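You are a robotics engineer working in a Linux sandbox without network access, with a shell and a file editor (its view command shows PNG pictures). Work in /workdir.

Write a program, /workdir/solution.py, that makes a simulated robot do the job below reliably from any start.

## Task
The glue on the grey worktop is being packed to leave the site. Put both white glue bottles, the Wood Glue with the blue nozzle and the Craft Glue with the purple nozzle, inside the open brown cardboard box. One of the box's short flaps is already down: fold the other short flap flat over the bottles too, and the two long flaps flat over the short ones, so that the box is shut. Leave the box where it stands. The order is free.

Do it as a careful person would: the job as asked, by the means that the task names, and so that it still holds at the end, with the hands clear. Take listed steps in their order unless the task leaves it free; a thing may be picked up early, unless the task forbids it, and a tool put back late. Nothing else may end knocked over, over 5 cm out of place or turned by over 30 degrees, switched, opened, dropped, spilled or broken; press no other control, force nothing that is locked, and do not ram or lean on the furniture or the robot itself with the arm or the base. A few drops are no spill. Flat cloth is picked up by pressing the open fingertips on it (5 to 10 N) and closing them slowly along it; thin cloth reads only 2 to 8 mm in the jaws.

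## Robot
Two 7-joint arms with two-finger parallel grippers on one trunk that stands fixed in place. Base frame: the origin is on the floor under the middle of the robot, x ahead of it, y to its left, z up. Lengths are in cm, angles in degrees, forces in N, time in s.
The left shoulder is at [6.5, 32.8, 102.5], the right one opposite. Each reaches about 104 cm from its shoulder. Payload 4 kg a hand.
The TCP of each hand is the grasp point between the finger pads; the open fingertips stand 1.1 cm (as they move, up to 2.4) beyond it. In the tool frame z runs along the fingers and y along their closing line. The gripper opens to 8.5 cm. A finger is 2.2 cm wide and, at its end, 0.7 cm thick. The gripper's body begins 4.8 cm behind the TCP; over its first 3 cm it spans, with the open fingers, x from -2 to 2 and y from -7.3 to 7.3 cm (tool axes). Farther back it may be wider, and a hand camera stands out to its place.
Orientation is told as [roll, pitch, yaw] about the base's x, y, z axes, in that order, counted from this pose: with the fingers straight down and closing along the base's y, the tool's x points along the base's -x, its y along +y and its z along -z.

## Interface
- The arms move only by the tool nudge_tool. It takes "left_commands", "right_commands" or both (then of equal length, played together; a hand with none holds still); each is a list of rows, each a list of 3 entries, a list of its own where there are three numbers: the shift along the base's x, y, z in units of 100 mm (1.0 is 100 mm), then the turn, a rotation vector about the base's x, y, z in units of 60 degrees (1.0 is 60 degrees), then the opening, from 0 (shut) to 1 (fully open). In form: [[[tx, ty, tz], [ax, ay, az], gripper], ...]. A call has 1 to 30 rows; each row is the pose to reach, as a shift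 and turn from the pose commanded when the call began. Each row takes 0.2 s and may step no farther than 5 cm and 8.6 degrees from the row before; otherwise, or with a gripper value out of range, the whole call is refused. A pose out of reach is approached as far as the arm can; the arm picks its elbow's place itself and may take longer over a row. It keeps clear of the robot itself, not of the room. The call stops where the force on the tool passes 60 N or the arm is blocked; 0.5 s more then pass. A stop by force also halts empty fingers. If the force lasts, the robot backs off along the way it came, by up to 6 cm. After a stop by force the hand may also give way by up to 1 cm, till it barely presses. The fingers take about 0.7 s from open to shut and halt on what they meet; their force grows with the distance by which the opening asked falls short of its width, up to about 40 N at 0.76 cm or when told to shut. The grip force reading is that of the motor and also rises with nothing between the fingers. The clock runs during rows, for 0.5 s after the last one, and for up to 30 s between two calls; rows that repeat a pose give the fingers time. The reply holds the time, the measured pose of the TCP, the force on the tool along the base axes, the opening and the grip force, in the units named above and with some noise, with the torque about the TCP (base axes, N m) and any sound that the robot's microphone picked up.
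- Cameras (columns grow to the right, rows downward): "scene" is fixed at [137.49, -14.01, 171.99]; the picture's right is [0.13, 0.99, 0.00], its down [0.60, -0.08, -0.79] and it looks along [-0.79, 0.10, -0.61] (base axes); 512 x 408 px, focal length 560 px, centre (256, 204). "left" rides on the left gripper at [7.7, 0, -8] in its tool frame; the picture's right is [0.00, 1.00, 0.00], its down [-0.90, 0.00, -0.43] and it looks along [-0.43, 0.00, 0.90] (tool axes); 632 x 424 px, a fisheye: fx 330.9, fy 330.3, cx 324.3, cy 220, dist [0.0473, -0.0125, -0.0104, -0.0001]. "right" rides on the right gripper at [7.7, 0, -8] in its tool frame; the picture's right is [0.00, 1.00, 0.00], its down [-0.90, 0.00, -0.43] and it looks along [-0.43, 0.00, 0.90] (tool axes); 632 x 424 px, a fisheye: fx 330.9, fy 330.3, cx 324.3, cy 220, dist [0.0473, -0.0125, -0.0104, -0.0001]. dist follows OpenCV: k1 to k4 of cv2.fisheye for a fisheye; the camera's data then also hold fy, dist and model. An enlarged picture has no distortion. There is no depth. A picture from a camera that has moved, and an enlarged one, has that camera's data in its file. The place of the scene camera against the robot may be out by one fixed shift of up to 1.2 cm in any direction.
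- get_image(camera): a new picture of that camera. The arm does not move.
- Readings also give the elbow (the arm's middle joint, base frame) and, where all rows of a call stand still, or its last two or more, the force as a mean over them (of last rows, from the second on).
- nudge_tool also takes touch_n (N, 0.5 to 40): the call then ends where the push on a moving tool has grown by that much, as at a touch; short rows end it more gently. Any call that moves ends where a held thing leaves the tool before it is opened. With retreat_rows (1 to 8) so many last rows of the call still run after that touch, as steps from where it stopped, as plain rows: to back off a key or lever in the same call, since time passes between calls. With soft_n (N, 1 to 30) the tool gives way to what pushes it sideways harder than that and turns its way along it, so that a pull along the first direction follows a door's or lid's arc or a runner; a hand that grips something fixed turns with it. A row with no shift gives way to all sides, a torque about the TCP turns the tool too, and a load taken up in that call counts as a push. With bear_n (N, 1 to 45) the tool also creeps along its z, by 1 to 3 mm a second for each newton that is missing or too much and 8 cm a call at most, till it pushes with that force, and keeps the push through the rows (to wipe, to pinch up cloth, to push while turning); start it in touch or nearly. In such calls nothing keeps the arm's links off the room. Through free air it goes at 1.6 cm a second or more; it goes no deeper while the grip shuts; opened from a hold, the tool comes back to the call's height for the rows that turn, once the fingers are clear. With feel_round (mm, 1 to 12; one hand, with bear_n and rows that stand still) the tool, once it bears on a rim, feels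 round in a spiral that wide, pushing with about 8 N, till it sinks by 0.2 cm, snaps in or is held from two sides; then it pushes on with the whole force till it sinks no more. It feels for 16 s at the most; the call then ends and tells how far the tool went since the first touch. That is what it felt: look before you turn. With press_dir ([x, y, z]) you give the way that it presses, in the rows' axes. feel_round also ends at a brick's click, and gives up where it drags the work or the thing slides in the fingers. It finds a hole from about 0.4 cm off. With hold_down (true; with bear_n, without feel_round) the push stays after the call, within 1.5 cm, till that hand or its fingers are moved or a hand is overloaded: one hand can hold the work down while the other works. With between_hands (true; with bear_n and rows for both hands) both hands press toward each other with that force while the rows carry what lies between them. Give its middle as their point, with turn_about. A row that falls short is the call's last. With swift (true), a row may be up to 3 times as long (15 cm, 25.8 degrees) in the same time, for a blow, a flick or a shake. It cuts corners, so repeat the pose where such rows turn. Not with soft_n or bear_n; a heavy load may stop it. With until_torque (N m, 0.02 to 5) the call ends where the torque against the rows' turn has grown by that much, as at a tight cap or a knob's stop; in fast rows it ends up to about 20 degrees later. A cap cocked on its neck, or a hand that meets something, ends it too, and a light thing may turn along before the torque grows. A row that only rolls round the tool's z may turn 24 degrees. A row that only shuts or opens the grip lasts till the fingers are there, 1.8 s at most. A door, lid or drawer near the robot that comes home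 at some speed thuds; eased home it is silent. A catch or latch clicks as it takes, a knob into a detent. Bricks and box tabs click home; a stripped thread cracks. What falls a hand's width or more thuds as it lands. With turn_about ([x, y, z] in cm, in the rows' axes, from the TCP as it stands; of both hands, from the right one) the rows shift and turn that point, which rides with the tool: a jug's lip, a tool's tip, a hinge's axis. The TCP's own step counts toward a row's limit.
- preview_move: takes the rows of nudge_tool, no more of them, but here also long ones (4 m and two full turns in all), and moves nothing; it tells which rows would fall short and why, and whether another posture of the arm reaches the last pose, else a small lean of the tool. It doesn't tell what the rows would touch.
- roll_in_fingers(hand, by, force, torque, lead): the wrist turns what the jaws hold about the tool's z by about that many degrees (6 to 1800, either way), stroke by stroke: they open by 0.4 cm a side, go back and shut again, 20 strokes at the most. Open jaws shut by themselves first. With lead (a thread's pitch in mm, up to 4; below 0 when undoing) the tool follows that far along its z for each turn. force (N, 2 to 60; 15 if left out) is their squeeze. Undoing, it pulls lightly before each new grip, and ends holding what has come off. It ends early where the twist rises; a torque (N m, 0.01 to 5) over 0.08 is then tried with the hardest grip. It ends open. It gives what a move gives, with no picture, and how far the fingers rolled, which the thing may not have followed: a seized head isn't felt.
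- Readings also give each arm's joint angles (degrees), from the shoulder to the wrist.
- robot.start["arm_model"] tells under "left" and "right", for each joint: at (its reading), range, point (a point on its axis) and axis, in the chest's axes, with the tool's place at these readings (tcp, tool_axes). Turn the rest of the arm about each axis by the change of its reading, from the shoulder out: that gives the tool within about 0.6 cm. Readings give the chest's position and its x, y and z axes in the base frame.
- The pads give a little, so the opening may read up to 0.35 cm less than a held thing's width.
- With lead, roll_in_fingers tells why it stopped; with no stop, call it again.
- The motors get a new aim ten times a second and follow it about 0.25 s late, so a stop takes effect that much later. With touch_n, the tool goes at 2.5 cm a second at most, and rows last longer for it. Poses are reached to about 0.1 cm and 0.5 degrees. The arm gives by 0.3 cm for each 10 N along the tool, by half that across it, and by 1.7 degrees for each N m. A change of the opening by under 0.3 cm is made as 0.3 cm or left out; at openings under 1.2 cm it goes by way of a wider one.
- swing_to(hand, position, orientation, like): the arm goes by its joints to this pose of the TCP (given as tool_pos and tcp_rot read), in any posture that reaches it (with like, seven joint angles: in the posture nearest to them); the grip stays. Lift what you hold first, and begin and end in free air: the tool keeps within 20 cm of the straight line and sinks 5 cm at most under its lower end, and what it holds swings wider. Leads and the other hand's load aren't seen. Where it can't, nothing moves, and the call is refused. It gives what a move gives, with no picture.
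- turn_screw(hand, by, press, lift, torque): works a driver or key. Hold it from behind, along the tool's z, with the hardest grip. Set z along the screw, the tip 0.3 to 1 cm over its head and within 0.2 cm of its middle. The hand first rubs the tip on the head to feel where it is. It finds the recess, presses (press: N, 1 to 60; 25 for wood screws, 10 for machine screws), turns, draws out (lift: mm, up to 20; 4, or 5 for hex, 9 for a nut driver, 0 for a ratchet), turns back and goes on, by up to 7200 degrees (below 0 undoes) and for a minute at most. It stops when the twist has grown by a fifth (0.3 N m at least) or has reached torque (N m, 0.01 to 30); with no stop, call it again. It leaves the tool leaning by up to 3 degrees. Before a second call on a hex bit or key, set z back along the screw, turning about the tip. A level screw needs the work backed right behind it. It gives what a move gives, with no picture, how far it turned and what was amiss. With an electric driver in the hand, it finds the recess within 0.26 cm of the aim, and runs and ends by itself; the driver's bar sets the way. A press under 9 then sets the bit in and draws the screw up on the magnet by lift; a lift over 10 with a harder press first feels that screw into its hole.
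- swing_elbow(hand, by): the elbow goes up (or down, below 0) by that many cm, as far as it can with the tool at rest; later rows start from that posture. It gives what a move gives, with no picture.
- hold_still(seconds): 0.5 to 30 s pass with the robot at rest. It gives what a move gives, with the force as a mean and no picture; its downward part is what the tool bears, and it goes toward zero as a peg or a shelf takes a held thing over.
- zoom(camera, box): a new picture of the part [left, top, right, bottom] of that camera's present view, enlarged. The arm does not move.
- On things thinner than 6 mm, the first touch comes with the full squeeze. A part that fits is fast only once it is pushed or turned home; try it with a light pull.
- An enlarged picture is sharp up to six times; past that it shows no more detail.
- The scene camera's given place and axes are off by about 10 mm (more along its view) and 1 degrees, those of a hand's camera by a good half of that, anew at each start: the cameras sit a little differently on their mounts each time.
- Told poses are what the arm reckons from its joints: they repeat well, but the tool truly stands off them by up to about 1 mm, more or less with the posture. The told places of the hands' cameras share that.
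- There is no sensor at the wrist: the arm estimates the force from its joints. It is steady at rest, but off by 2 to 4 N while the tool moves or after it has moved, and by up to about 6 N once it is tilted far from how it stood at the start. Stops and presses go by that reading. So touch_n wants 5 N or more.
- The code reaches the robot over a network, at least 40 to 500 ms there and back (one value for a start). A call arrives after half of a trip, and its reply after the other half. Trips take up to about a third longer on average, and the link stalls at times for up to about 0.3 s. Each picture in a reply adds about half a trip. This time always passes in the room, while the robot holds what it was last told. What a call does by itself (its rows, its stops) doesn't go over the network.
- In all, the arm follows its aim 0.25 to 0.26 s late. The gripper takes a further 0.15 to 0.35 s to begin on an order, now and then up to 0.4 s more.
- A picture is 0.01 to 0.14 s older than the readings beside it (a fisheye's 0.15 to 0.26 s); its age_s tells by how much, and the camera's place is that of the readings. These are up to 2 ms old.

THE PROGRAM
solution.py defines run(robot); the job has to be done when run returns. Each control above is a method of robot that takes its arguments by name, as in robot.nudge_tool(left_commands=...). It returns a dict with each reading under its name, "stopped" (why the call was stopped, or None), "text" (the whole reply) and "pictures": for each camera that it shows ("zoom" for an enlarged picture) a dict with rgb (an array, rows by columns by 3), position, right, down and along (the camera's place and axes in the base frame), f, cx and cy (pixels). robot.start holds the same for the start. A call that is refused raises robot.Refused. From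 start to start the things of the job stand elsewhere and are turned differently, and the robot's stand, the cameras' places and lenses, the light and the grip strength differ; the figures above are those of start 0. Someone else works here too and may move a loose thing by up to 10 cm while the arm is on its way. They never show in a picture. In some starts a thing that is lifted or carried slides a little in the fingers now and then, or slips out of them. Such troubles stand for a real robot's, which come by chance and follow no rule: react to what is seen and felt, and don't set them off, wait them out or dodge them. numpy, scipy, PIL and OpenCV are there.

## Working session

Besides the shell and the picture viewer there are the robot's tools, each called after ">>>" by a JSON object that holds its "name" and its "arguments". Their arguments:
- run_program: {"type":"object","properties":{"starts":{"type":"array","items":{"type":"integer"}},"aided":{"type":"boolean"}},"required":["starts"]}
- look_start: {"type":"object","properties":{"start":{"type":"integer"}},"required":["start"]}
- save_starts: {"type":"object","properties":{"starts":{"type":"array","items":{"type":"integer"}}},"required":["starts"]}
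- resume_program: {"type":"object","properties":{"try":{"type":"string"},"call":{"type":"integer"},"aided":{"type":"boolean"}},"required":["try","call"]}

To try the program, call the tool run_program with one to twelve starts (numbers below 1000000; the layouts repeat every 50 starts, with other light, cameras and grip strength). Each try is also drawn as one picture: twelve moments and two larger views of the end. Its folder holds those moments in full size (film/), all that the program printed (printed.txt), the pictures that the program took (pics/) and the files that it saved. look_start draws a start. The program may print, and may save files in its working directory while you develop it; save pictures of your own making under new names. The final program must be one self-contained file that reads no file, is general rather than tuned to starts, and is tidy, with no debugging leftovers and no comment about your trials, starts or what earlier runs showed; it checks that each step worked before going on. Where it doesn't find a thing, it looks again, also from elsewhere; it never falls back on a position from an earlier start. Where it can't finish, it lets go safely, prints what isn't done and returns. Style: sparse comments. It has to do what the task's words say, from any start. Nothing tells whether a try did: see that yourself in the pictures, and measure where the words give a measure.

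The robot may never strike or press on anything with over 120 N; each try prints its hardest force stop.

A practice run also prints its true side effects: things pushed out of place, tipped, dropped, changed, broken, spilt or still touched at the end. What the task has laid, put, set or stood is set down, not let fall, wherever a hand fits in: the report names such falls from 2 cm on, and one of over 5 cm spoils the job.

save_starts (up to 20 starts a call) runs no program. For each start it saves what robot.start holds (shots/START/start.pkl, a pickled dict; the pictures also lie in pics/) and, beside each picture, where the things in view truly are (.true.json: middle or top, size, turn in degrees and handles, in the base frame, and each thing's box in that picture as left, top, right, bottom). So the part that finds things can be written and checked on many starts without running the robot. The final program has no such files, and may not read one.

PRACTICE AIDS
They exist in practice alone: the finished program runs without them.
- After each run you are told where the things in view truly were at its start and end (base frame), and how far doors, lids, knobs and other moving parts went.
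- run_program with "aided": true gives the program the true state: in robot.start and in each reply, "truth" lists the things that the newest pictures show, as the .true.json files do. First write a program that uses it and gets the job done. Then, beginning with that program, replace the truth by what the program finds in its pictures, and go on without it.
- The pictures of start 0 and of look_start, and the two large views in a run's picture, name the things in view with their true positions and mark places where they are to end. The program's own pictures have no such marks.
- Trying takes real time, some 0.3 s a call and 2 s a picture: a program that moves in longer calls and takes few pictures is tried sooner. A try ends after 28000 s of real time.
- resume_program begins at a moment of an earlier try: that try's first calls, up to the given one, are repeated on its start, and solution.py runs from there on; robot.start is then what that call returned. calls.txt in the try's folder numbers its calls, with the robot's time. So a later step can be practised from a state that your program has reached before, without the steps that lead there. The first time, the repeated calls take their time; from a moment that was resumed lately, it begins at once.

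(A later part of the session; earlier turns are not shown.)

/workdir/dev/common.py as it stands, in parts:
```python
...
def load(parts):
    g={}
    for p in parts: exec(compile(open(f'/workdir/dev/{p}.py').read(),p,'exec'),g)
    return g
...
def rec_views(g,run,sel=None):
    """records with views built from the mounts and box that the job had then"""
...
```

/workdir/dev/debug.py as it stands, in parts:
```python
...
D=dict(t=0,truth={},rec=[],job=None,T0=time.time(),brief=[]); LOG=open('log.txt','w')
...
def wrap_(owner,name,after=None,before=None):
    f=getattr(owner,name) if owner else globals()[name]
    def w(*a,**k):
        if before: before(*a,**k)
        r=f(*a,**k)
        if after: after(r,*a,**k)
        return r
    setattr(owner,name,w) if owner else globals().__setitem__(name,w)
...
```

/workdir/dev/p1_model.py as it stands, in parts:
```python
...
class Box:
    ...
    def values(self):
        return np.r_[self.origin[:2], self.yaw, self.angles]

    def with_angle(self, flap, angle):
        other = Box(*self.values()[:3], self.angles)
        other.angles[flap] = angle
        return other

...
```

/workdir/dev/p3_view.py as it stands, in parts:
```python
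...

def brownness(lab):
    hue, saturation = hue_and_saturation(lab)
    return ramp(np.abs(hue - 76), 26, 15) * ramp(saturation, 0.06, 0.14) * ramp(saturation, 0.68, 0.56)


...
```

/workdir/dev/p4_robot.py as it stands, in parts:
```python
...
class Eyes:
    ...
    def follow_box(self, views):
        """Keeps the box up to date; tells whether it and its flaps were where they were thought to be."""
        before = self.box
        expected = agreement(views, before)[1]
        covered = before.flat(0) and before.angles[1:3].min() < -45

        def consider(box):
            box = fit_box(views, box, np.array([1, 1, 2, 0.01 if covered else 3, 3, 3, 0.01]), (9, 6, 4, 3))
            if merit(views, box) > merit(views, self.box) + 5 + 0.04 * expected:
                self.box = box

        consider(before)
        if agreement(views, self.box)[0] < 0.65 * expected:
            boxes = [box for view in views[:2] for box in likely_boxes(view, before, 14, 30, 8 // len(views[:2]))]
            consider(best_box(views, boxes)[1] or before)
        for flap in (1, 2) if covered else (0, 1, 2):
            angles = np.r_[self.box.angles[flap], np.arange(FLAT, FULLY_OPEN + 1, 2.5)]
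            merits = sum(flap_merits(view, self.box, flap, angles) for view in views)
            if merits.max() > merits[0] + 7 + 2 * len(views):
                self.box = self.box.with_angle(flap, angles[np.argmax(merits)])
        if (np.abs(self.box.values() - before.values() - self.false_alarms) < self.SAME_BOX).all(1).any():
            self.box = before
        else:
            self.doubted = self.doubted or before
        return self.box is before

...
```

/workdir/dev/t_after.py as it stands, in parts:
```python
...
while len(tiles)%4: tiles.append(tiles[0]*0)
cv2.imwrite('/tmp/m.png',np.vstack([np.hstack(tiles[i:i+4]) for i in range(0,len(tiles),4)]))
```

View /workdir/runs/027_start1003/film.png

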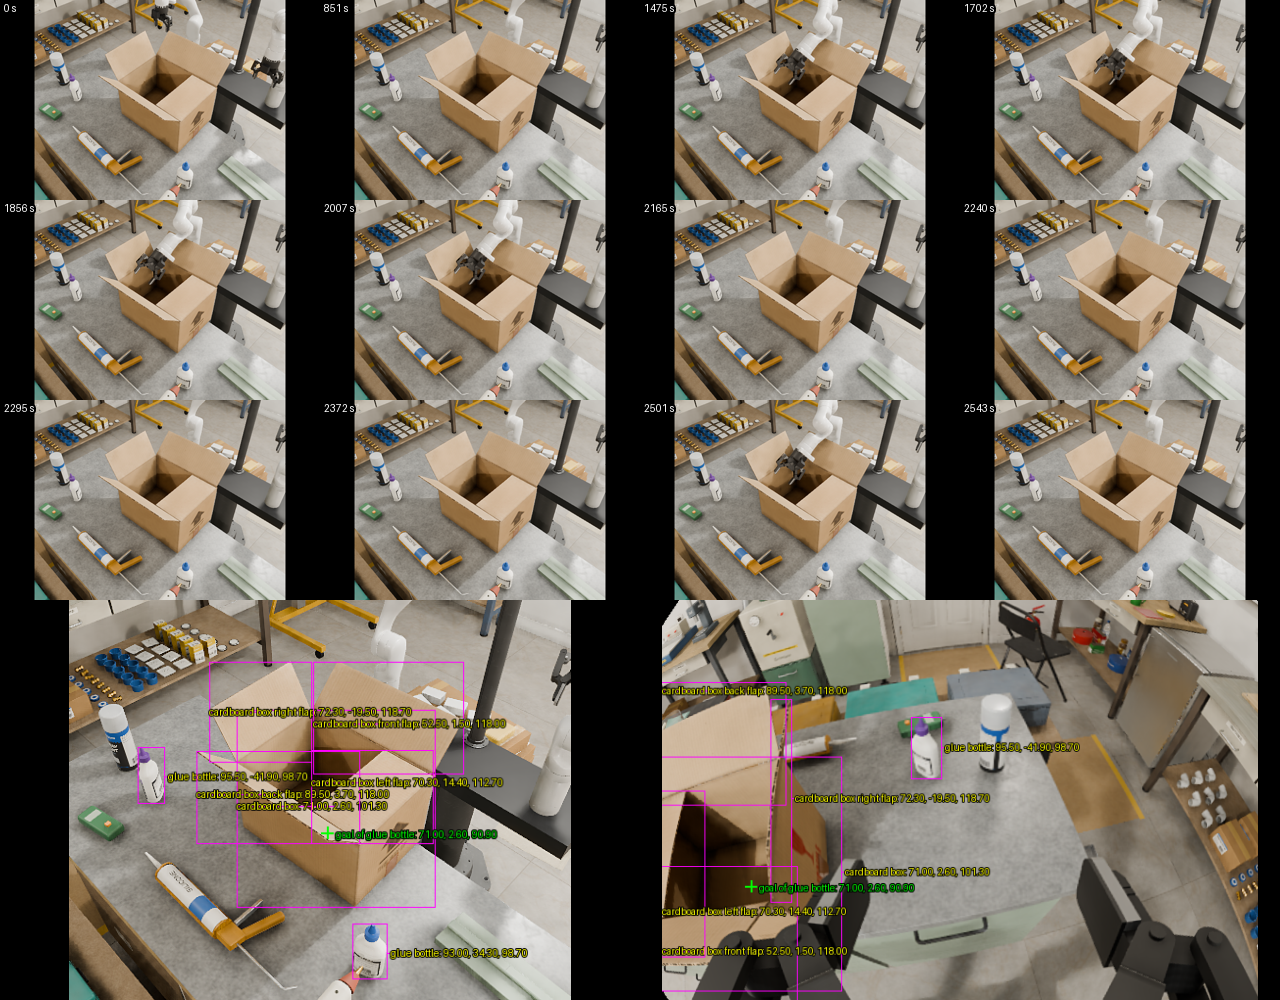

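```bash
cd /workdir/dev; cat build.sh; cat common.py; cat > cut.py <<'EOF'

def _cut(r,s,control,**k):
    if D.get('n',0)+len(D['rec'])>230: raise SystemError('cut')
wrap_(Hands,'call',_cut)
EOF
./build.sh debug.py cut.py; wc -l ../solution.py; sed -n 90,150p ../runs/027_start1003/calls.txt | cut -c1-200
```

```text
#!/bin/bash
cd /workdir/dev; cat p1_model.py p2_plan.py p3_view.py p3_caps.py p4_robot.py p5_job.py "$@" > ../solution.py; python -c "import ast;ast.parse(open('/workdir/solution.py').read())"; wc -l ../solution.py
import json,pickle,sys,time,os
os.environ.setdefault('OPENBLAS_NUM_THREADS','1')
import numpy as np
np.set_printoptions(precision=1,suppress=True,linewidth=200)
def load(parts):
    g={}
    for p in parts: exec(compile(open(f'/workdir/dev/{p}.py').read(),p,'exec'),g)
    return g
def start(i): return pickle.load(open(f'/workdir/shots/{i}/start.pkl','rb'))
def truth(i):
    T={}
    for c in ['scene','left','right']:
        for t in json.load(open(f'/workdir/shots/{i}/pics/000_{c}.true.json'))['things']: T[(t['name'],tuple(t['centre']))]=t
    T=list(T.values()); box=[t for t in T if t['name']=='cardboard box'][0]
    bs=sorted([t for t in T if t['name']=='glue bottle'],key=lambda t:-np.arctan2(t['centre'][1],t['centre'][0]))
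    return (box['centre'][0],box['centre'][1],box['yaw']),[(b['centre'][0],b['centre'][1],b['yaw']) for b in bs]
import glob,cv2
def records(run):
    rec=pickle.load(open(f'/workdir/runs/{run}/rec.pkl','rb'))
    files=[f for f in sorted(glob.glob(f'/workdir/runs/{run}/pics/*.png')) if not os.path.basename(f).startswith('000')]
    for r,f in zip(rec,files):
        assert r['cam'] in f
        r['file']=f; r['pic']=dict(r['pic'],rgb=cv2.imread(f)[:,:,::-1].copy())
    return rec[:len(files)]
def blockers(g,arms,cam,origin):
    S=np.vstack([a.spheres() for a in arms]); return S[np.linalg.norm(S[:,:3]-origin,axis=1)>S[:,3]+1.5]
def set_arms(g,arms,reply):
    for a in arms:
        a.q=np.radians(reply[a.hand+'_joint angles']); a.pose=g['pose_of'](np.array(reply[a.hand+'_tool_pos']),a.told_axes(reply)); a.width=min(8.5,max(0,reply[a.hand+'_gripper_width']))
def draw(g,v,box,out=None,sc=1):
    im=cv2.resize(v.rgb,None,fx=sc,fy=sc,interpolation=cv2.INTER_CUBIC); o=g['Outline'](v,box).match(3)
    for p,f in zip(o.pixels,o.found()): cv2.circle(im,tuple(((p+.5)*sc-.5).round().astype(int).tolist()),1,(0,255,0) if f>.5 else (255,0,0),-1)
    if out: cv2.imwrite(out,im[:,:,::-1])
    return im
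RUNS=['007_start0','007_start2']+['008_start%d'%i for i in(6,17,23,25,29,44)]
def true_box(g,T,like=None):
    b=[t for t in T if t['name']=='cardboard box']
    if not b: return None
    b=b[0]; yaw=b['yaw']; ang=np.full(4,np.nan); ys=[]
    for t in T:
        if 'flap' in t['name']:
            h=g['heading_of'](np.array(t['pivot'])-b['centre']); k=np.argmin(np.abs(g['wrap'](h-yaw-g['FLAPS'][:,0]))); ang[k]=t['now']; ys.append(g['wrap'](h-yaw-g['FLAPS'][k,0]))
    return np.r_[b['centre'][:2],yaw+(np.mean(ys) if ys else 0),ang]
def run_views(g,run):
    i=int(run.split('start')[1]); s=start(i); arms=[g['Arm'](s,h) for h in g['HANDS']]; M={c:np.zeros(6) for c in('scene','left','right')}
    p=s['pictures']['scene']; first=g['View'](p,'scene',M,blockers(g,arms,'scene',p['position'])); R=records(run)
    for r in R:
        set_arms(g,arms,r['reply']); r['view']=g['View'](r['pic'],r['cam'],M,blockers(g,arms,r['cam'],r['pic']['position'])); r['poses']={a.hand:a.pose.copy() for a in arms}
    return first,R,M
def calibrated(g,run):
    first,R,M=run_views(g,run); MS=('scene','left','right')
    sc,box=g['search_box']([first],g['Box'](0,0,0),(55,0),70,np.arange(0,360,10.),['scene'])
    V=[r['view'] for r in R if 'measure_box' in r['caller']]
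    box=g['fit_box'](V,box,np.array([4,4,4,1,1,1,.1]),(30,20,14,9,6,4,3,3),MS)
    return first,R,M,V,box
def table_frame(i): return {17:-45.,25:45.}.get(i,0.)
def fake_worktop(g,i,box):
    W=g['Worktop'](); R=g['Box'](0,0,table_frame(i)); G=np.stack(np.meshgrid(np.arange(50,118,.5),np.arange(-62,95,.5),[0.]),-1).reshape(-1,3); P=[]
    def blk(x0,x1,y0,y1,h): G[(G[:,0]>x0)&(G[:,0]<x1)&(G[:,1]>y0)&(G[:,1]<y1),2]=h
    for k in ((86,92,-51,-45,19),(97,103,-12,18,5),(91,105,15,20,4),(103,111,-40,-26,3),(63,75,54,78,3.5),(98,112,45,54,24),(92,108,64,74,26)):
        blk(*k)
        P.append(np.stack(np.meshgrid(np.arange(k[0],k[1],.7),np.arange(k[2],k[3],.7),np.arange(1,k[4],.7)),-1).reshape(-1,3))
    P=R.place(*np.vstack([G]+P).T); P=P[~box.holds(P)]; W.add(P,g['World'](box)); return W
def ready_arms(g,i,box):
    s=start(i); arms=[g['Arm'](s,h) for h in g['HANDS']]
    for arm in arms:
        h=arm.side*max(arm.side*g['heading_of'](box.origin-arm.shoulder)+35,12); arm.pose=np.r_[(arm.shoulder+42*g['level'](h))[:2],139,h,58,0]; arm.q=arm.roomy_posture(arm.pose)
    return arms
def why(g,plan,thr=.75):
    S=g['Score']; old=S.limit; out=[]
    def lim(s,e,room,w=1.):
        x=np.maximum(e/room,0); f=sys._getframe(1); nm=f.f_code.co_name; ln=f.f_lineno
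        if nm=='keep_clear': ln='%d<%d'%(ln,f.f_back.f_lineno)
        if x.max()>thr: out.append('%s:%s %.2f@%s'%(nm[:6],ln,x.max(),tuple(int(k) for k in np.unravel_index(x.argmax(),x.shape)[1:])))
        old(s,e,room,w)
    S.limit=lim; plan.judge(plan.values[None]); S.limit=old; return '; '.join(out)
def edit(f,pairs):
    s=open(f).read()
    for a,b in pairs:
        assert s.count(a)==1,(s.count(a),a)
        s=s.replace(a,b)
    open(f,'w').write(s)
def rec_views(g,run,sel=None):
    """records with views built from the mounts and box that the job had then"""
    i=int(run.split('start')[1])%50; s=start(i); arms=[g['Arm'](s,h) for h in g['HANDS']]
    rec=pickle.load(open(f'/workdir/runs/{run}/rec.pkl','rb'))
    files=[f for f in sorted(glob.glob(f'/workdir/runs/{run}/pics/*.png'),key=lambda f:int(os.path.basename(f).split('_')[0])) if not os.path.basename(f).startswith('000')]
    out={}
    for k,(r,f) in enumerate(zip(rec,files),1):
        if sel is not None and not(sel(k,r) if callable(sel) else k in sel): continue
        assert r['cam'] in f
        set_arms(g,arms,r['reply']); r['file']=f; M=rec[min(max(k,9),len(rec)-1)]['mounts']
        r['view']=g['View'](dict(r['pic'],rgb=cv2.imread(f)[:,:,::-1].copy()),r['cam'],M,blockers(g,arms,r['cam'],r['pic']['position']))
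        b=rec[min(max(k,9),len(rec)-1)]['box']; r['Box']=g['Box'](*b[:3],b[3:]); out[k]=r
    return out
2198 ../solution.py
2198 ../solution.py
90 199.7 s get_image
91 212.0 s nudge_tool
92 212.3 s get_image
93 212.6 s get_image
94 218.6 s nudge_tool
95 231.4 s nudge_tool
96 231.7 s get_image
97 232.4 s get_image
98 234.4 s nudge_tool
99 234.7 s get_image
100 236.5 s nudge_tool
101 236.8 s get_image
102 238.8 s nudge_tool
103 240.3 s nudge_tool
104 240.5 s get_image
105 240.8 s get_image
106 244.0 s nudge_tool
107 247.7 s nudge_tool
108 249.4 s nudge_tool
109 251.3 s nudge_tool
110 251.5 s get_image
111 256.1 s nudge_tool
112 256.4 s get_image
113 260.1 s nudge_tool
114 260.3 s get_image
115 262.6 s nudge_tool
116 262.8 s get_image
117 266.5 s nudge_tool
118 266.8 s get_image
119 270.5 s nudge_tool
120 274.0 s swing_to
121 277.4 s nudge_tool
122 277.6 s get_image
123 280.0 s nudge_tool
124 280.2 s get_image
125 283.8 s nudge_tool
126 284.0 s get_image
127 287.5 s nudge_tool
128 290.2 s swing_to
129 293.8 s swing_to
130 297.0 s swing_to
131 297.2 s get_image
132 309.5 s nudge_tool
133 309.7 s get_image
134 310.0 s get_image
135 315.9 s nudge_tool
136 328.3 s nudge_tool
137 328.6 s get_image
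138 333.3 s nudge_tool
139 333.5 s get_image
140 337.4 s nudge_tool
141 337.8 s get_image
142 340.4 s nudge_tool
143 340.6 s get_image
144 344.2 s nudge_tool
145 344.4 s get_image
146 348.1 s nudge_tool
147 351.6 s swing_to
148 355.2 s nudge_tool
149 355.4 s get_image
150 357.8 s nudge_tool
```

>>> {"name": "run_program", "arguments": {"starts": [1003], "aided": true}}

```text
start 1003: the program ran to its end; ended at 402 s after 165 calls; force stops 0; side effects: none; picture: runs/028_start1003/film.png
truly, at the start (base frame, cm): glue bottle middle [92.9, 34.2, 98.7], turned -70.0 degrees; cardboard box middle [71.0, 2.6, 101.3], turned -87.0 degrees; glue bottle middle [95.5, -41.9, 98.7], turned 41.0 degrees; cardboard box right flap middle [72.3, -19.5, 118.7], turned to 30.1 degrees (shut -90.0, open 60.0); cardboard box back flap middle [89.5, 3.7, 118.0], turned to 45.2 degrees (shut -90.0, open 60.0); cardboard box front flap middle [52.5, 1.5, 118.0], turned to 45.2 degrees (shut -90.0, open 60.0); cardboard box left flap middle [70.3, 14.4, 112.7], turned to -90.0 degrees (shut -90.0, open 60.0)
truly, at the end (base frame, cm): glue bottle middle [93.0, 34.2, 98.7], turned -70.0 degrees; cardboard box middle [71.0, 2.6, 101.3], turned -87.0 degrees; glue bottle middle [95.5, -41.9, 98.7], turned 41.0 degrees; cardboard box right flap middle [72.3, -19.5, 118.7], turned to 30.1 degrees (shut -90.0, open 60.0); cardboard box back flap middle [89.5, 3.7, 118.0], turned to 45.2 degrees (shut -90.0, open 60.0); cardboard box front flap middle [52.5, 1.5, 118.0], turned to 45.2 degrees (shut -90.0, open 60.0); cardboard box left flap middle [70.3, 14.4, 112.7], turned to -90.0 degrees (shut -90.0, open 60.0)
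truly, parts that move: cardboard box right flap turns from -90 (shut) to 60 (open) degrees: 30.1 at the start, 30.1 to 30.1 on the way, 30.1 at the end; cardboard box back flap turns from -90 (shut) to 60 (open) degrees: 45.2 at the start, 45.2 to 45.2 on the way, 45.2 at the end; cardboard box front flap turns from -90 (shut) to 60 (open) degrees: 45.2 at the start, 45.2 to 45.2 on the way, 45.2 at the end; cardboard box left flap turns from -90 (shut) to 60 (open) degrees: -90 at the start, -90 to -90 on the way, -90 at the end; cordless brad nailer safety nose slides from 0 (shut) to 8 (open) mm: -0 at the start, -0 to -0 on the way, -0 at the end; cordless glue gun trigger slides from 0 (shut) to 16 (open) mm: -0 at the start, -0 to -0 on the way, -0 at the end; cordless glue gun switch slides from 0 (shut) to 12 (open) mm: 0 at the start, 0 to 0 on the way, 0 at the end; cordless brad nailer trigger slides from 0 (shut) to 7 (open) mm: -0 at the start, -0 to -0 on the way, -0 at the end
k
    self.review_box()
    ~~~~~~~~~~~~~~~^^
  File "solution.py", line 2138, in w
    r=f(*a,**k)
  File "solution.py", line 1707, in review_box
    self.rest(*self.arms)
    ~~~~~~~~~^^^^^^^^^^^^
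  File "solution.py", line 1624, in rest
    if self.travel(arm, goal):
       ~~~~~~~~~~~^^^^^^^^^^^
  File "solution.py", line 1614, in travel
    self.hands.must_play(arm, keys[1:])
    ~~~~~~~~~~~~~~~~~~~~^^^^^^^^^^^^^^^
  File "solution.py", line 1461, in must_play
    stop = self.play(arm, keys, **options)
  File "solution.py", line 2138, in w
    r=f(*a,**k)
  File "solution.py", line 1450, in play
    stop = self.call("nudge_tool", **{arm.hand + "_commands": rows}, **options)["stopped"]
           ~~~~~~~~~^^^^^^^^^^^^^^^^^^^^^^^^^^^^^^^^^^^^^^^^^^^^^^^^^^^^^^^^^^^
  File "solution.py", line 2139, in w
    if after: after(r,*a,**k)
              ~~~~~^^^^^^^^^^
  File "solution.py", line 2197, in _cut
    if D.get('n',0)+len(D['rec'])>230: raise SystemError('cut')
                                       ^^^^^^^^^^^^^^^^^^^^^^^^
SystemError: cut
 | Traceback (most recent call last):
  File "solution.py", line 2192, in run
    try: _run(robot)
         ~~~~^^^^^^^
  File "solution.py", line 2115, in run
    stage()
    ~~~~~^^
  File "solution.py", line 2180, in work
    try: _work(s)
         ~~~~~^^^
  File "solution.py", line 2094, in work
    self.pack()
    ~~~~~~~~~^^
  File "solution.py", line 1997, in pack
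    self.review_box()
    ~~~~~~~~~~~~~~~^^
  File "solution.py", line 2138, in w
    r=f(*a,**k)
  File "solution.py", line 1707, in review_box
    self.rest(*self.arms)
    ~~~~~~~~~^^^^^^^^^^^^
  File "solution.py", line 1624, in rest
    if self.travel(arm, goal):
       ~~~~~~~~~~~^^^^^^^^^^^
  File "solution.py", line 1614, in travel
    self.hands.must_play(arm, keys[1:])
    ~~~~~~~~~~~~~~~~~~~~^^^^^^^^^^^^^^^
  File "solution.py", line 1461, in must_play
    stop = self.play(arm, keys, **options)
  File "solution.py", line 2138, in w
    r=f(*a,**k)
  File "solution.py", line 1450, in play
    stop = self.call("nudge_tool", **{arm.hand + "_commands": rows}, **options)["stopped"]
           ~~~~~~~~~^^^^^^^^^^^^^^^^^^^^^^^^^^^^^^^^^^^^^^^^^^^^^^^^^^^^^^^^^^^
  File "solution.py", line 2139, in w
    if after: after(r,*a,**k)
              ~~~~~^^^^^^^^^^
  File "solution.py", line 2197, in _cut
    if D.get('n',0)+len(D['rec'])>230: raise SystemError('cut')
                                       ^^^^^^^^^^^^^^^^^^^^^^^^
SystemError: cut
```

```bash
cd /workdir/dev; ./build.sh; md5sum ../solution.py; cut -c1-330 ../runs/028_start1003/log.txt | grep -v '^ ' | head -90
```

```text
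2119 ../solution.py
c0a71e9c2c816917e11718ffa17616ca  ../solution.py
[4] find_box None [ 69.9   2.  -87.3  29.9  44.8  45.3 -90. ] true [71.0, 2.6] -87.0 [30.1, 45.2, 45.2, -90.0]
[64] calibrate True [ 71.1   2.8 -86.6  29.9  45.   45.3 -90. ] true [71.0, 2.6] -87.0 [30.1, 45.2, 45.2, -90.0] [0.66, 0.71, 0.75, 0.71, 0.88, 0.83, 0.79]
[64]   sight W 7 pic 9 2.5[ 93.   34.5 104. ] err[0.1 0.3 0.1] tilt0/0 yaw-70.0/0
[64]   sight C 7 pic 9 1.2[ 95.7 -41.7 104.1] err[0.2 0.2 0.1] tilt0/0 yaw41.0/0
[64] BOX 1 [ 71.1   2.8 -86.6  29.9  45.   45.3 -90. ] > [ 71.1   2.8 -86.6 -72.5  45.   45.3 -90. ] true [71.0, 2.6] -87.0 [30.1, 45.2, 45.2, -90.0]
[102] BOX 7 [ 71.1   2.8 -86.6  29.9  45.   45.3 -90. ] > [ 71.1   2.8 -86.6  29.9 -90.   45.3 -90. ] true [71.0, 2.6] -87.0 [30.1, 45.2, 45.2, -90.0]
[102] settled [ 71.1   2.8 -86.6  29.9 -90.   45.3 -90. ] false alarms 0
[102]   sight C 1 pic 18  
[110] BOX 3 [ 71.1   2.8 -86.6  29.9 -90.   45.3 -90. ] > [ 71.1   2.8 -86.6 -40.   45.   45.3 -90. ] true [71.0, 2.6] -87.0 [30.1, 45.2, 45.2, -90.0]
[110]   sight C 2 pic 21 1.9[ 95.6 -41.7 104.1] err[0.1 0.2 0.1] tilt0/0 yaw41.0/0
[110] located Craft Glue True [ 95.6 -41.7 104.1]
[110]   sight W 1 pic 22 0.3[ 93.2  34.3 104. ] err[0.3 0.1 0.1] tilt0/0 yaw-70.0/0
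[121]   sight W 2 pic 25 2.0[ 92.8  34.5 104. ] err[-0.1  0.3  0.1] tilt0/0 yaw-70.0/0
[121] located Wood Glue True [ 92.8  34.5 104. ]
[126] f0l*>35:0.01
[126]  call 63 [-10.8  10.5 -75.2  69.   -1.2]
[136] BOX 2 [ 71.1   2.8 -86.6 -40.   45.   45.3 -90. ] > [ 71.1   2.8 -86.6  32.5  45.   45.3 -90. ] true [71.0, 2.6] -87.0 [30.1, 45.2, 45.2, -90.0]
[144] Wl:3/0.70
[144]  keys call 68 [[ 92  35 105  -4  45   0] [ 92  35 108  -4  45   0] [ 80  33 127  -6  47   0] [ 71  18 136 -24  49   0] [ 72   0 129 -40  50   0] [ 77  -7 108 -41  45   0] [ 77  -7 106 -41  45   0]]
[158] BOX 1 [ 71.1   2.8 -86.6  32.5  45.   45.3 -90. ] > [ 71.1   2.8 -86.6 -72.5  45.   45.3 -90. ] true [71.0, 2.6] -87.0 [30.1, 45.2, 45.2, -90.0]
[158] left W [ 92.8  34.5 104. ] packed False
[199] settled [ 71.1   2.8 -86.6  29.9 -90.   45.3 -90. ] false alarms 1
[199] f1r*>35:0.68
[199]  call 90 [-10.2  11.9  -5.3  53.4 -59.4]
[210] BOX 2 [ 71.1   2.8 -86.6  29.9 -90.   45.3 -90. ] > [ 71.1   2.8 -86.6  29.9  42.5  45.3 -90. ] true [71.0, 2.6] -87.0 [30.1, 45.2, 45.2, -90.0]
[217] Wl:3/0.70
[217]  keys call 94 [[ 92  34 105  -4  45   0] [ 92  34 108  -4  45   0] [ 78  33 128  -4  45   0] [ 66  11 138 -30  49   0] [ 72  -1 125 -39  46   0] [ 77  -7 108 -40  45   0] [ 77  -7 106 -40  45   0]]
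[229]   sight W 1 pic 40 1.8[ 92.8  34.4 104. ] 0.1[101.3  10.1 102.8][ 2 81 59] err[-0.1  0.2  0. ] tilt0/0 yaw-70.0/0
[232]   sight W 1 pic 41 1.7[ 92.9  34.4 103.9] err[-0.   0.2 -0. ] tilt0/0 yaw-70.0/0
[234]   sight W 1 pic 42 1.9[ 92.9  34.4 104. ] 0.0[104.4   8.6  99.6][ 9 85 52] err[-0.   0.2  0. ] tilt0/0 yaw-70.0/0
[237]  grip 2.92 call 102
[238] BOX 2 [ 71.1   2.8 -86.6  29.9  42.5  45.3 -90. ] > [ 71.1   2.8 -86.6 -72.5  42.5  45.3 -90. ] true [71.0, 2.6] -87.0 [30.1, 45.2, 45.2, -90.0]
[238] TROUBLE no way on with the Wood Glue call 105
[245]  lowered to -0.04 w 2.92
[249]   sight W 1 pic 45 1.7[ 93.   34.4 103.9] 0.0[100.5  13.5 103.9][ 43 -88 -21] err[-0.   0.2 -0. ] tilt0/0 yaw-70.0/0
[249] left W [ 93.   34.4 103.9] packed False
[292] settled [ 71.1   2.8 -86.6  29.9 -90.   45.3 -90. ] false alarms 2
[292] f1r*>35:0.68
[292]  call 131 [-10.3  11.9  -5.7  53.4 -59.5]
[304] BOX 2 [ 71.1   2.8 -86.6  29.9 -90.   45.3 -90. ] > [ 71.1   2.8 -86.6  29.9  42.5  45.3 -90. ] true [71.0, 2.6] -87.0 [30.1, 45.2, 45.2, -90.0]
[310] Wl:3/0.60
[310]  keys call 135 [[ 92  34 105  -4  45   0] [ 92  34 108  -4  45   0] [ 78  29 131 -11  50   0] [ 68   7 133 -40  48   0] [ 68  -3 123 -57  46   0] [ 69  -9 108 -69  44   0] [ 69  -9 106 -69  44   0]]
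[322] BOX 1 [ 71.1   2.8 -86.6  29.9  42.5  45.3 -90. ] > [ 71.1   2.8 -86.6 -70.   42.5  45.3 -90. ] true [71.0, 2.6] -87.0 [30.1, 45.2, 45.2, -90.0]
[322] left W [ 93.   34.4 103.9] packed False
[367] settled [ 71.1   2.8 -86.6  29.9 -90.   45.3 -90. ] false alarms 3
[367] f1r*>35:0.67
[367]  call 158 [-10.3  11.9  -5.7  53.4 -59.4]
[379] BOX 2 [ 71.1   2.8 -86.6  29.9 -90.   45.3 -90. ] > [ 71.1   2.8 -86.6  29.9  45.   45.3 -90. ] true [71.0, 2.6] -87.0 [30.1, 45.2, 45.2, -90.0]
[386] Wl:3/0.70
[386]  keys call 162 [[ 92  34 105  -3  45   0] [ 92  34 108  -3  45   0] [ 81  36 123  -5  45   0] [ 69  20 136 -25  48   0] [ 71  -1 129 -42  50   0] [ 77  -7 108 -41  45   0] [ 77  -7 106 -41  45   0]]
[397] BOX 1 [ 71.1   2.8 -86.6  29.9  45.   45.3 -90. ] > [ 71.1   2.8 -86.6 -72.5  45.   45.3 -90. ] true [71.0, 2.6] -87.0 [30.1, 45.2, 45.2, -90.0]
[397] left W [ 93.   34.4 103.9] packed False
[402] Traceback (most recent call last):
SystemError: cut

[402] Traceback (most recent call last):
SystemError: cut
```

```bash
cd /workdir/dev; cat > t_1003.py <<'EOF'
from common import *
g=load(['p1_model','p2_plan','p3_view','p3_caps','p4_robot'])
R=rec_views(g,'028_start1003',lambda k,r: k<=18)
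box=R[9]['Box']; print(box.values())
ims=[]
for k,r in R.items():
    if k<10: continue
    v=r['view']; out=[]
    for flap in (0,1,2):
        A=np.r_[box.angles[flap],np.arange(-90,61,2.5)]
        m=g['flap_merits'](v,box,flap,A)
        e=[g['merit']([v],box.with_angle(flap,a),[flap],4) for a in (A[0],A[np.argmax(m)],-90)]
        out.append('f%d now %.0f(e%.0f) best %.0f(e%.0f)@%.0f flat %.0f(e%.0f)'%(flap,m[0],e[0],m.max(),e[1],A[np.argmax(m)],m[1],e[2]))
    print(k,r['cam'],r['caller'][:20],' | '.join(out))
    if k in (10,11,12,14,15):
        b=g['brownness'](v.lab); im=np.hstack([v.rgb,np.uint8(np.repeat(b[...,None],3,2)*255)]); ims.append(cv2.resize(im,(1000,int(1000*im.shape[0]/im.shape[1]))))
cv2.imwrite('/tmp/m.png',np.vstack(ims)[:,:,::-1])
EOF
python t_1003.py
```

```text
[ 71.1   2.8 -86.6  29.9  45.   45.3 -90. ]
10 scene check_box/review_box f0 now -30(e5) best 8(e2)@-72 flat -7(e0) | f1 now 1(e1) best 1(e1)@45 flat -17(e0) | f2 now 73(e33) best 73(e33)@45 flat -16(e0)
11 left look/views_of_box/re f0 now -29(e1) best 14(e0)@-85 flat 10(e0) | f1 now -49(e-3) best 13(e-0)@-82 flat 13(e0) | f2 now 39(e25) best 39(e25)@45 flat -8(e0)
12 left look/views_of_box/re f0 now -1(e3) best 7(e-1)@-65 flat -1(e0) | f1 now 23(e14) best 25(e15)@48 flat 19(e0) | f2 now 39(e23) best 39(e23)@45 flat -21(e0)
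13 left look/views_of_box/re f0 now 4(e9) best 14(e0)@-90 flat 14(e0) | f1 now -17(e6) best 14(e0)@-90 flat 14(e0) | f2 now 25(e20) best 25(e20)@45 flat -11(e0)
14 right look/views_of_box/re f0 now 16(e17) best 16(e17)@30 flat -8(e0) | f1 now 10(e16) best 11(e17)@48 flat 4(e0) | f2 now 40(e28) best 40(e28)@45 flat -44(e0)
15 right look/views_of_box/re f0 now 37(e18) best 37(e19)@30 flat 2(e0) | f1 now 19(e17) best 20(e19)@42 flat 12(e0) | f2 now 38(e23) best 38(e23)@45 flat -38(e0)
16 right look/views_of_box/re f0 now 29(e16) best 29(e16)@30 flat 19(e0) | f1 now 9(e14) best 10(e14)@48 flat 8(e0) | f2 now 23(e20) best 23(e20)@45 flat -4(e0)
17 scene views_of_box/review_ f0 now -30(e5) best 7(e2)@-72 flat -7(e0) | f1 now 1(e1) best 1(e1)@45 flat -17(e0) | f2 now 73(e33) best 74(e33)@45 flat -16(e0)
18 scene locate/find_bottles/ f0 now -30(e5) best 8(e2)@-72 flat -7(e0) | f1 now 1(e1) best 1(e1)@45 flat -17(e0) | f2 now 73(e33) best 74(e33)@45 flat -16(e0)
```

View /tmp/m.png

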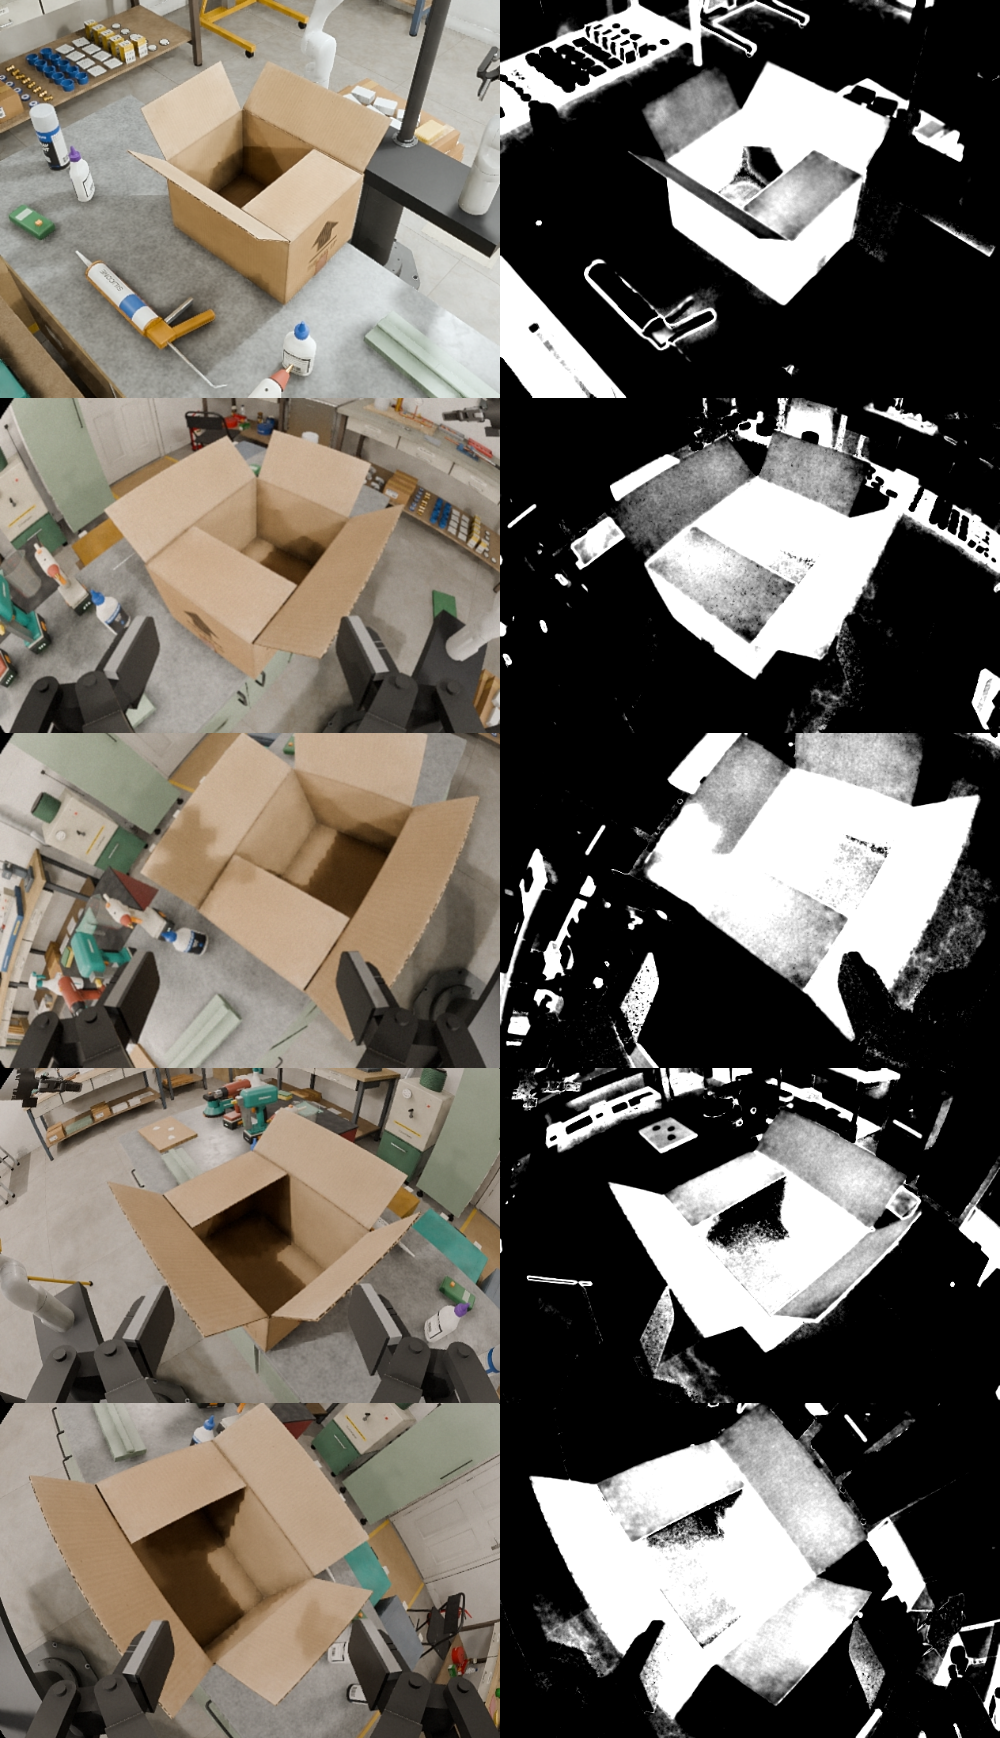

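```bash
cd /workdir/dev; ls ../shots | wc -l; ls ../shots | sort -n | tr '\n' ' '; echo; ls ../runs/*/rec.pkl | wc -l; ls ../runs/*/rec.pkl | cut -d/ -f3 | tr '\n' ' '; nproc; ls *.py | tr '\n' ' '; grep -n "brownness\|hue_and_sat" p*.py
```

```text
110
0 1 2 3 4 5 6 7 8 9 10 11 12 13 14 15 16 17 18 19 20 21 22 23 24 25 26 27 28 29 30 31 32 33 34 35 36 37 38 39 40 41 42 43 44 45 46 47 48 49 231 300 301 302 303 304 305 306 307 308 309 310 311 312 313 314 315 316 317 318 319 320 321 322 323 324 325 326 327 328 329 330 331 332 333 334 335 336 337 338 339 340 341 342 343 344 345 346 347 348 349 367 375 381 417 425 431 467 481 531 
59
007_start0 007_start2 008_start17 008_start23 008_start25 008_start29 008_start44 008_start6 012_start50 012_start61 012_start73 012_start83 015_start83 016_start101 016_start103 016_start105 016_start109 016_start113 016_start116 016_start120 016_start131 017_start117 017_start122 017_start125 017_start132 017_start135 017_start137 017_start140 017_start142 017_start143 017_start145 017_start146 017_start181 018_start104 018_start107 018_start108 018_start110 018_start112 018_start114 018_start115 018_start153 018_start166 018_start167 018_start179 018_start217 019_start118 019_start119 019_start121 019_start124 019_start126 019_start128 024_start127 024_start231 024_start367 024_start375 025_start127 025_start231 025_start375 028_start1003 2
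blind.py common.py cut.py debug.py embed.py force.py kin0.py lib0.py mock.py mont.py moved.py old_job.py p1_model.py p2_plan.py p3_caps.py p3_truth.py p3_view.py p4_robot.py p5_job.py resume.py run_truth.py t_1003.py t_127.py t_17.py t_307.py t_after.py t_blind.py t_bot.py t_cal.py t_check.py t_dims.py t_drop.py t_drop2.py t_find.py t_flap.py t_follow.py t_hand.py t_hand2.py t_held.py t_lie.py t_lyfit.py t_lying.py t_map.py t_moved.py t_moved2.py t_plan.py t_prof.py t_rank.py t_right.py t_rough.py t_shift.py t_stat.py p3_caps.py:42:    hue, saturation = hue_and_saturation(view.lab)
p3_view.py:14:def hue_and_saturation(lab):
p3_view.py:18:def brownness(lab):
p3_view.py:19:    hue, saturation = hue_and_saturation(lab)
p3_view.py:138:        brown = brownness(lab)
p3_view.py:215:        brown = brownness(lab)
p3_view.py:227:    brown = np.float32(brownness(view.lab))
```

```bash
cd /workdir/dev; cat p1_model.py | sed -n 1,215p
```

```text
"""Packs the two glue bottles into the cardboard box and folds its flaps shut.

Lengths are in cm and angles in degrees. A tool pose is [x, y, z, heading, tilt, roll]:
tilt 0 points the fingers down, roll 0 keeps the hand camera on top.
"""
from contextlib import suppress
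from itertools import product

import cv2
import numpy as np
from scipy import ndimage
from scipy.spatial.transform import Rotation

HANDS = ("left", "right")
CAMERAS = HANDS + ("scene",)
UP = np.array([0.0, 0.0, 1.0])
FINGERS_DOWN = np.diag([-1.0, 1.0, -1.0])
FULL_OPENING = 8.5
WRIST_BACK = 30.95
STRETCH = 71.1  # farthest that a wrist gets from its shoulder

WORKTOP = 90.0
CARD = 0.34
BOX_HALF = np.array([18.84, 13.83])
BOX_HEIGHT = 22.7
BOX_FLOOR = 0.6
# direction from the box's middle, hinge distance, hinge height, half width, length
FLAPS = np.array([[0, 18.7, 22.7, 13.13, 13.7], [90, 13.7, 23.13, 18.53, 13.6],
                  [-90, 13.7, 23.13, 18.53, 13.6], [180, 18.7, 22.7, 13.13, 13.7]])
FLAP_NAMES = ("short flap", "first long flap", "second long flap", "folded short flap")
FLAT, WIDE_OPEN, FULLY_OPEN = -90.0, 58.0, 60.0

CAP_HEIGHT = 14.0
CAP_RADIUS = 1.45
BOTTLE_HALF = np.array([3.3, 2.1])


class Trouble(Exception):
    """A step could not be done."""


SETBACKS = (Trouble, ArithmeticError, LookupError, ValueError, cv2.error)


# ---------------------------------------------------------------- geometry

def unit(v):
    return v / np.maximum(np.linalg.norm(v, axis=-1, keepdims=True), 1e-9)


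def dot(a, b):
    return (a * b).sum(-1)


def wrap(angle):
    return (angle + 180.0) % 360.0 - 180.0


def ramp(value, zero, one):
    return np.clip((value - zero) / (one - zero), 0, 1)


def level(heading):
    a = np.radians(heading)
    return np.stack([np.cos(a), np.sin(a), np.zeros_like(a)], -1)


def heading_of(v):
    return np.degrees(np.arctan2(v[..., 1], v[..., 0]))


def angle_between(a, b):
    return np.degrees(np.arccos(np.clip(dot(unit(a), unit(b)), -1, 1)))


def axes_of(pose):
    """The tool's axes, as columns."""
    a, t, r = (np.radians(pose[..., i]) for i in (3, 4, 5))
    ca, sa, ct, st = np.cos(a), np.sin(a), np.cos(t), np.sin(t)
    cr, sr = np.cos(r)[..., None], np.sin(r)[..., None]
    top = np.stack([ct * ca, ct * sa, st], -1)
    side = np.stack([sa, -ca, np.zeros_like(a)], -1)
    along = np.stack([st * ca, st * sa, -ct], -1)
    return np.stack([cr * top + sr * side, cr * side - sr * top, along], -1)


def pose_of(position, axes, near=None):
    """The pose with these axes; of the ways to write it, the one closest to `near`."""
    pose = np.r_[position, heading_of(axes[:, 2]), angle_between(axes[:, 2], -UP), 0.0]
    if near is not None and pose[4] < 3:
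        pose[3:5] = near[3], pose[4] * np.cos(np.radians(pose[3] - near[3]))
    plain = axes_of(pose)
    pose[5] = np.degrees(np.arctan2(axes[:, 0] @ plain[:, 1], axes[:, 0] @ plain[:, 0]))
    if near is None:
        return pose
    ways = np.array([pose, np.r_[position, pose[3] + 180, -pose[4], pose[5] + 180]])
    ways[:, 3:] = near[3:] + wrap(ways[:, 3:] - near[3:])
    return ways[np.argmin(np.abs(ways - near).sum(1))]


def shifted(pose, by):
    return pose + np.concatenate([by, np.zeros_like(by)], -1)


def backed(pose, by):
    return shifted(pose, -by * axes_of(pose)[..., 2])


def between(keys, counts):
    """Poses along straight legs between key poses, the first key left out."""
    legs = []
    for k, n in enumerate(counts):
        f = (np.arange(1, n + 1) / n)[:, None]
        legs.append(keys[..., k, None, :] * (1 - f) + keys[..., k + 1, None, :] * f)
    return np.concatenate(legs, -2)


def leg_lengths(keys, cm, degrees):
    axes = Rotation.from_matrix(axes_of(keys))
    step = np.diff(keys, axis=0)
    turn = np.maximum(np.degrees((axes[1:] * axes[:-1].inv()).magnitude()),
                      0.6 * np.abs(step[:, 3:]).max(1))
    return np.maximum(np.linalg.norm(step[:, :3], axis=1) / cm, turn / degrees)


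def gaps_to(pose, others, cm, degrees):
    """How far other poses are from a pose, in units of that shift or that turn."""
    turns = Rotation.from_matrix(axes_of(others) @ axes_of(pose).T).magnitude()
    return np.maximum(np.linalg.norm((others - pose)[..., :3], axis=-1) / cm, np.degrees(turns) / degrees)


def finely(keys, cm=1.5, degrees=3.0):
    return between(keys, np.maximum(np.ceil(leg_lengths(keys, cm, degrees)), 1).astype(int))


# ---------------------------------------------------------------- the robot

def fingertip(width):
    return 2.4 - 1.3 * (width / FULL_OPENING) ** 2.5


def hand_spheres(width):
    """Rows of x, y, z, radius in the tool frame; the first four are the finger pads."""
    k, tip = width / FULL_OPENING, fingertip(width)
    joint = np.array([1.8 + 4.3 * k, tip - 4.9])
    knuckle = np.array([4.8 + 0.9 * k ** 0.5, -6.3 - 2.2 * k])
    paired = [(0, width / 2 + 0.25, tip - 1.0, 1.1), (0, width / 2 + 0.25, tip - 2.6, 1.15),
              (0, *joint, 1.4), (0, *(joint + knuckle) / 2, 1.35), (0, *knuckle, 1.35),
              (0, 1.0 + 0.25 * width, -4.6, 1.9), (0, 2.0, -7.2, 2.3),
              (5.9, 2.8, -15.2, 2.1), (-3.8, 1.2, -9.2, 1.9)]
    rows = [(x, s * y, z, r) for x, y, z, r in paired for s in (1, -1)]
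    rows += [(8.0, 0, -9.8, 1.9), (5.3, 0, -11.3, 1.3), (-3.8, 0, -11.0, 1.9), (0, 0, -11.6, 4.0)]
    rows += [(0, 0, z, 3.9) for z in (-14.8, -18, -21.3, -24.6)]
    return np.array(rows + [(0, 0, -28, 4.5), (0, 0, -WRIST_BACK, 5.0)])


class Arm:
    def __init__(self, start, hand):
        model = start["arm_model"][hand]
        chest, origin = np.array(start["chest axes"]).T, np.array(start["chest position"])
        self.hand = hand
        self.side = 1 if hand == "left" else -1
        self.points = np.array(model["point"]) @ chest.T + origin
        self.joint_axes = unit(np.array(model["axis"]) @ chest.T)
        self.zero = np.radians(model["at"])
        self.range = np.radians(model["range"])
        self.tcp = chest @ model["tcp"] + origin
        self.tool = self.told_axes(start)
        self.shoulder = np.r_[self.points[0, :2], self.points[1, 2]]
        self.cross = np.array([np.cross(np.eye(3), a) for a in self.joint_axes])
        self.pose = None
        self.read(start)

    def told_axes(self, reply):
        told = Rotation.from_euler("xyz", reply[self.hand + "_tcp_rot"], degrees=True)
        return told.as_matrix() @ FINGERS_DOWN

    def read(self, reply):
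        self.q = np.radians(reply[self.hand + "_joint angles"])
        self.pose = pose_of(np.array(reply[self.hand + "_tool_pos"]), self.told_axes(reply), self.pose)
        self.width = float(np.clip(reply[self.hand + "_gripper_width"], 0, FULL_OPENING))

    def forward(self, q):
        """TCP, tool axes, joint points and joint axes for rows of joint angles."""
        n = len(q)
        sin, versin = np.sin(q - self.zero), 1 - np.cos(q - self.zero)
        turns = (np.eye(3) + sin[..., None, None] * self.cross
                 + versin[..., None, None] * (self.cross @ self.cross))
        points, axes = np.empty((n, 7, 3)), np.empty((n, 7, 3))
        points[:, 0], axes[:, 0], turn = self.points[0], self.joint_axes[0], turns[:, 0]
        for i in range(1, 7):
            flat = turn.reshape(-1, 3)
            points[:, i] = points[:, i - 1] + (flat @ (self.points[i] - self.points[i - 1])).reshape(n, 3)
            axes[:, i] = (flat @ self.joint_axes[i]).reshape(n, 3)
            turn = turn @ turns[:, i]
        return points[:, 6] + turn @ (self.tcp - self.points[6]), turn @ self.tool, points, axes

    def step(self, q, position, axes):
        """The least joint motion toward a pose, which is how the arm itself moves."""
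        tcp, now, points, joint_axes = self.forward(q)
        spin = axes @ now.transpose(0, 2, 1)
        spin = spin[:, [2, 0, 1], [1, 2, 0]] - spin[:, [1, 2, 0], [2, 0, 1]]
        error = np.concatenate([position - tcp, 15 * spin], 1)
        jac = np.concatenate([np.cross(joint_axes, tcp[:, None] - points), 30 * joint_axes], 2)
        move = (jac @ np.linalg.solve(jac.transpose(0, 2, 1) @ jac + 2 * np.eye(6), error[..., None]))[..., 0]
        return q + move / np.maximum(1, np.abs(move).max(1, keepdims=True) / 0.5), points[:, 3], error

    def follow(self, q, poses):
        """Joint angles and elbow places along each of a batch of paths."""
        axes = axes_of(poses)
        q = np.broadcast_to(q, (len(poses), 7))
        joints, elbows = [], []
        for t in range(poses.shape[1]):
            q, elbow, _ = self.step(q, poses[:, t, :3], axes[:, t])
            joints.append(q)
```

```bash
cd /workdir/dev; cat t_follow.py; echo ------; cat t_flap.py; echo -----; cat t_find.py; free -g
```

```text
from common import *
g=load(['p1_model','p2_plan','p3_view','p3_caps','p4_robot']); globals().update(g)
def follow(box,V):
    E=Eyes(None); E.box=box; E.follow_box(V); return E.box
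for run in sys.argv[1:]:
    R=rec_views(g,run,lambda k,r:k>9 and('push' in r['caller'] or 'shut' in r['caller'])); n=0; bad=[]; last=np.array([30,45,45,-90.])
    for k,r in R.items():
        tb=true_box(g,r['truth'])
        if tb is not None: last=np.where(np.isnan(tb[3:]),last,tb[3:])
        if r['cam']!='scene' or 'check_box' not in r['caller']: continue
        T=Box(*r['box'][:3],last); V=[r['view']]
        if k-1 in R and R[k-1]['cam']!='scene' and 'push' in R[k-1]['caller']: V.append(R[k-1]['view'])
        after=len(V)>1 and 'look' in R[k-1]['caller']
        tests=[('true',T)]
        if after:
            for f in range(3):
                if f==0 and last[1:3].min()<-45: continue
                tests+=[('f%d=%d'%(f,a),T.with_angle(f,a)) for a in((-90,) if last[f]>-80 else (40,-70))]
        for nm,B in tests:
            o=follow(B,V); e=np.abs(o.values()-T.values()); n+=1
            if e[3:].max()>6 or e[:2].max()>1: bad.append('%d(%d) %s true%s got%s'%(k,len(V),nm,last[:3].round(),o.angles[:3].round()))
    print(run,n,'bad:',len(bad),*['\n   '+b for b in bad],flush=True)
------
from common import *
globals().update(load(['p1_model','p2_plan']))
for i in map(int,sys.argv[1:]):
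    st=start(i); bx,bs=truth(i); box=Box(*bx); rng=np.random.default_rng(0)
    arms={h:Arm(st,h) for h in HANDS}
    for a in arms.values():
        h=heading_of(box.origin-a.shoulder)+a.side*35
        a.pose=np.r_[(a.shoulder+level(h)*42)[:2],138,h,58,0]; a.q=a.roomy_posture(a.pose)
    out=f'{i} {bx}\n'
    for wide in (45,58):
        b=Box(*bx,(30,wide,wide,-90))
        for fs in ((0,),(1,-1)):
            ss=[Stroke(a,World(b),0,-20.,f) for a in arms.values() for f in fs]
            for s in ss: s.solve(rng,1500)
            s=min(ss,key=lambda d:d.cost); c=s.contacts(s.values[None],5)
            out+='   wide %d finger %d %s %.1f/%.2f %s overlap %.1f purchase %.2f\n'%(wide,s.finger,s.arm.hand[0],s.cost,s.fault,s.values[:5],c[2].min(),c[4].min())
    for a0 in (0,-10,-20):
        ss=[Stroke(a,World(Box(*bx,(a0,58,58,-90))),0,-90.) for a in arms.values()]
        for s in ss: s.solve(rng,900)
        s=min(ss,key=lambda d:d.cost); out+='  from %d: %.1f/%.2f'%(a0,s.cost,s.fault)
    print(out,flush=True)
-----
from common import *
g=load(['p1_model','p2_plan','p3_view','p3_caps']); globals().update(g)
out=[]
for i in map(int,sys.argv[1:]):
    s=start(i); arms=[Arm(s,h) for h in HANDS]; M={c:np.zeros(6) for c in CAMERAS}; p=s['pictures']['scene']
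    v=View(p,'scene',M,blockers(g,arms,'scene',p['position'])); sh,box=search_box([v],Box(0,0,0),(55,0),70,np.arange(0,360,10.),['scene']); b,_=truth(i)
    e=np.hypot(*(box.origin[:2]-b[:2])); y=abs(wrap(box.yaw-b[2])); out.append('%d:%.2f%s'%(i,sh,'' if e<4 and y<5 else '(BAD %.0f %.0f)'%(e,y)))
print(' '.join(out))
               total        used        free      shared  buff/cache   available
Mem:               3           0           3           0           0           3
Swap:              0           0           0
```

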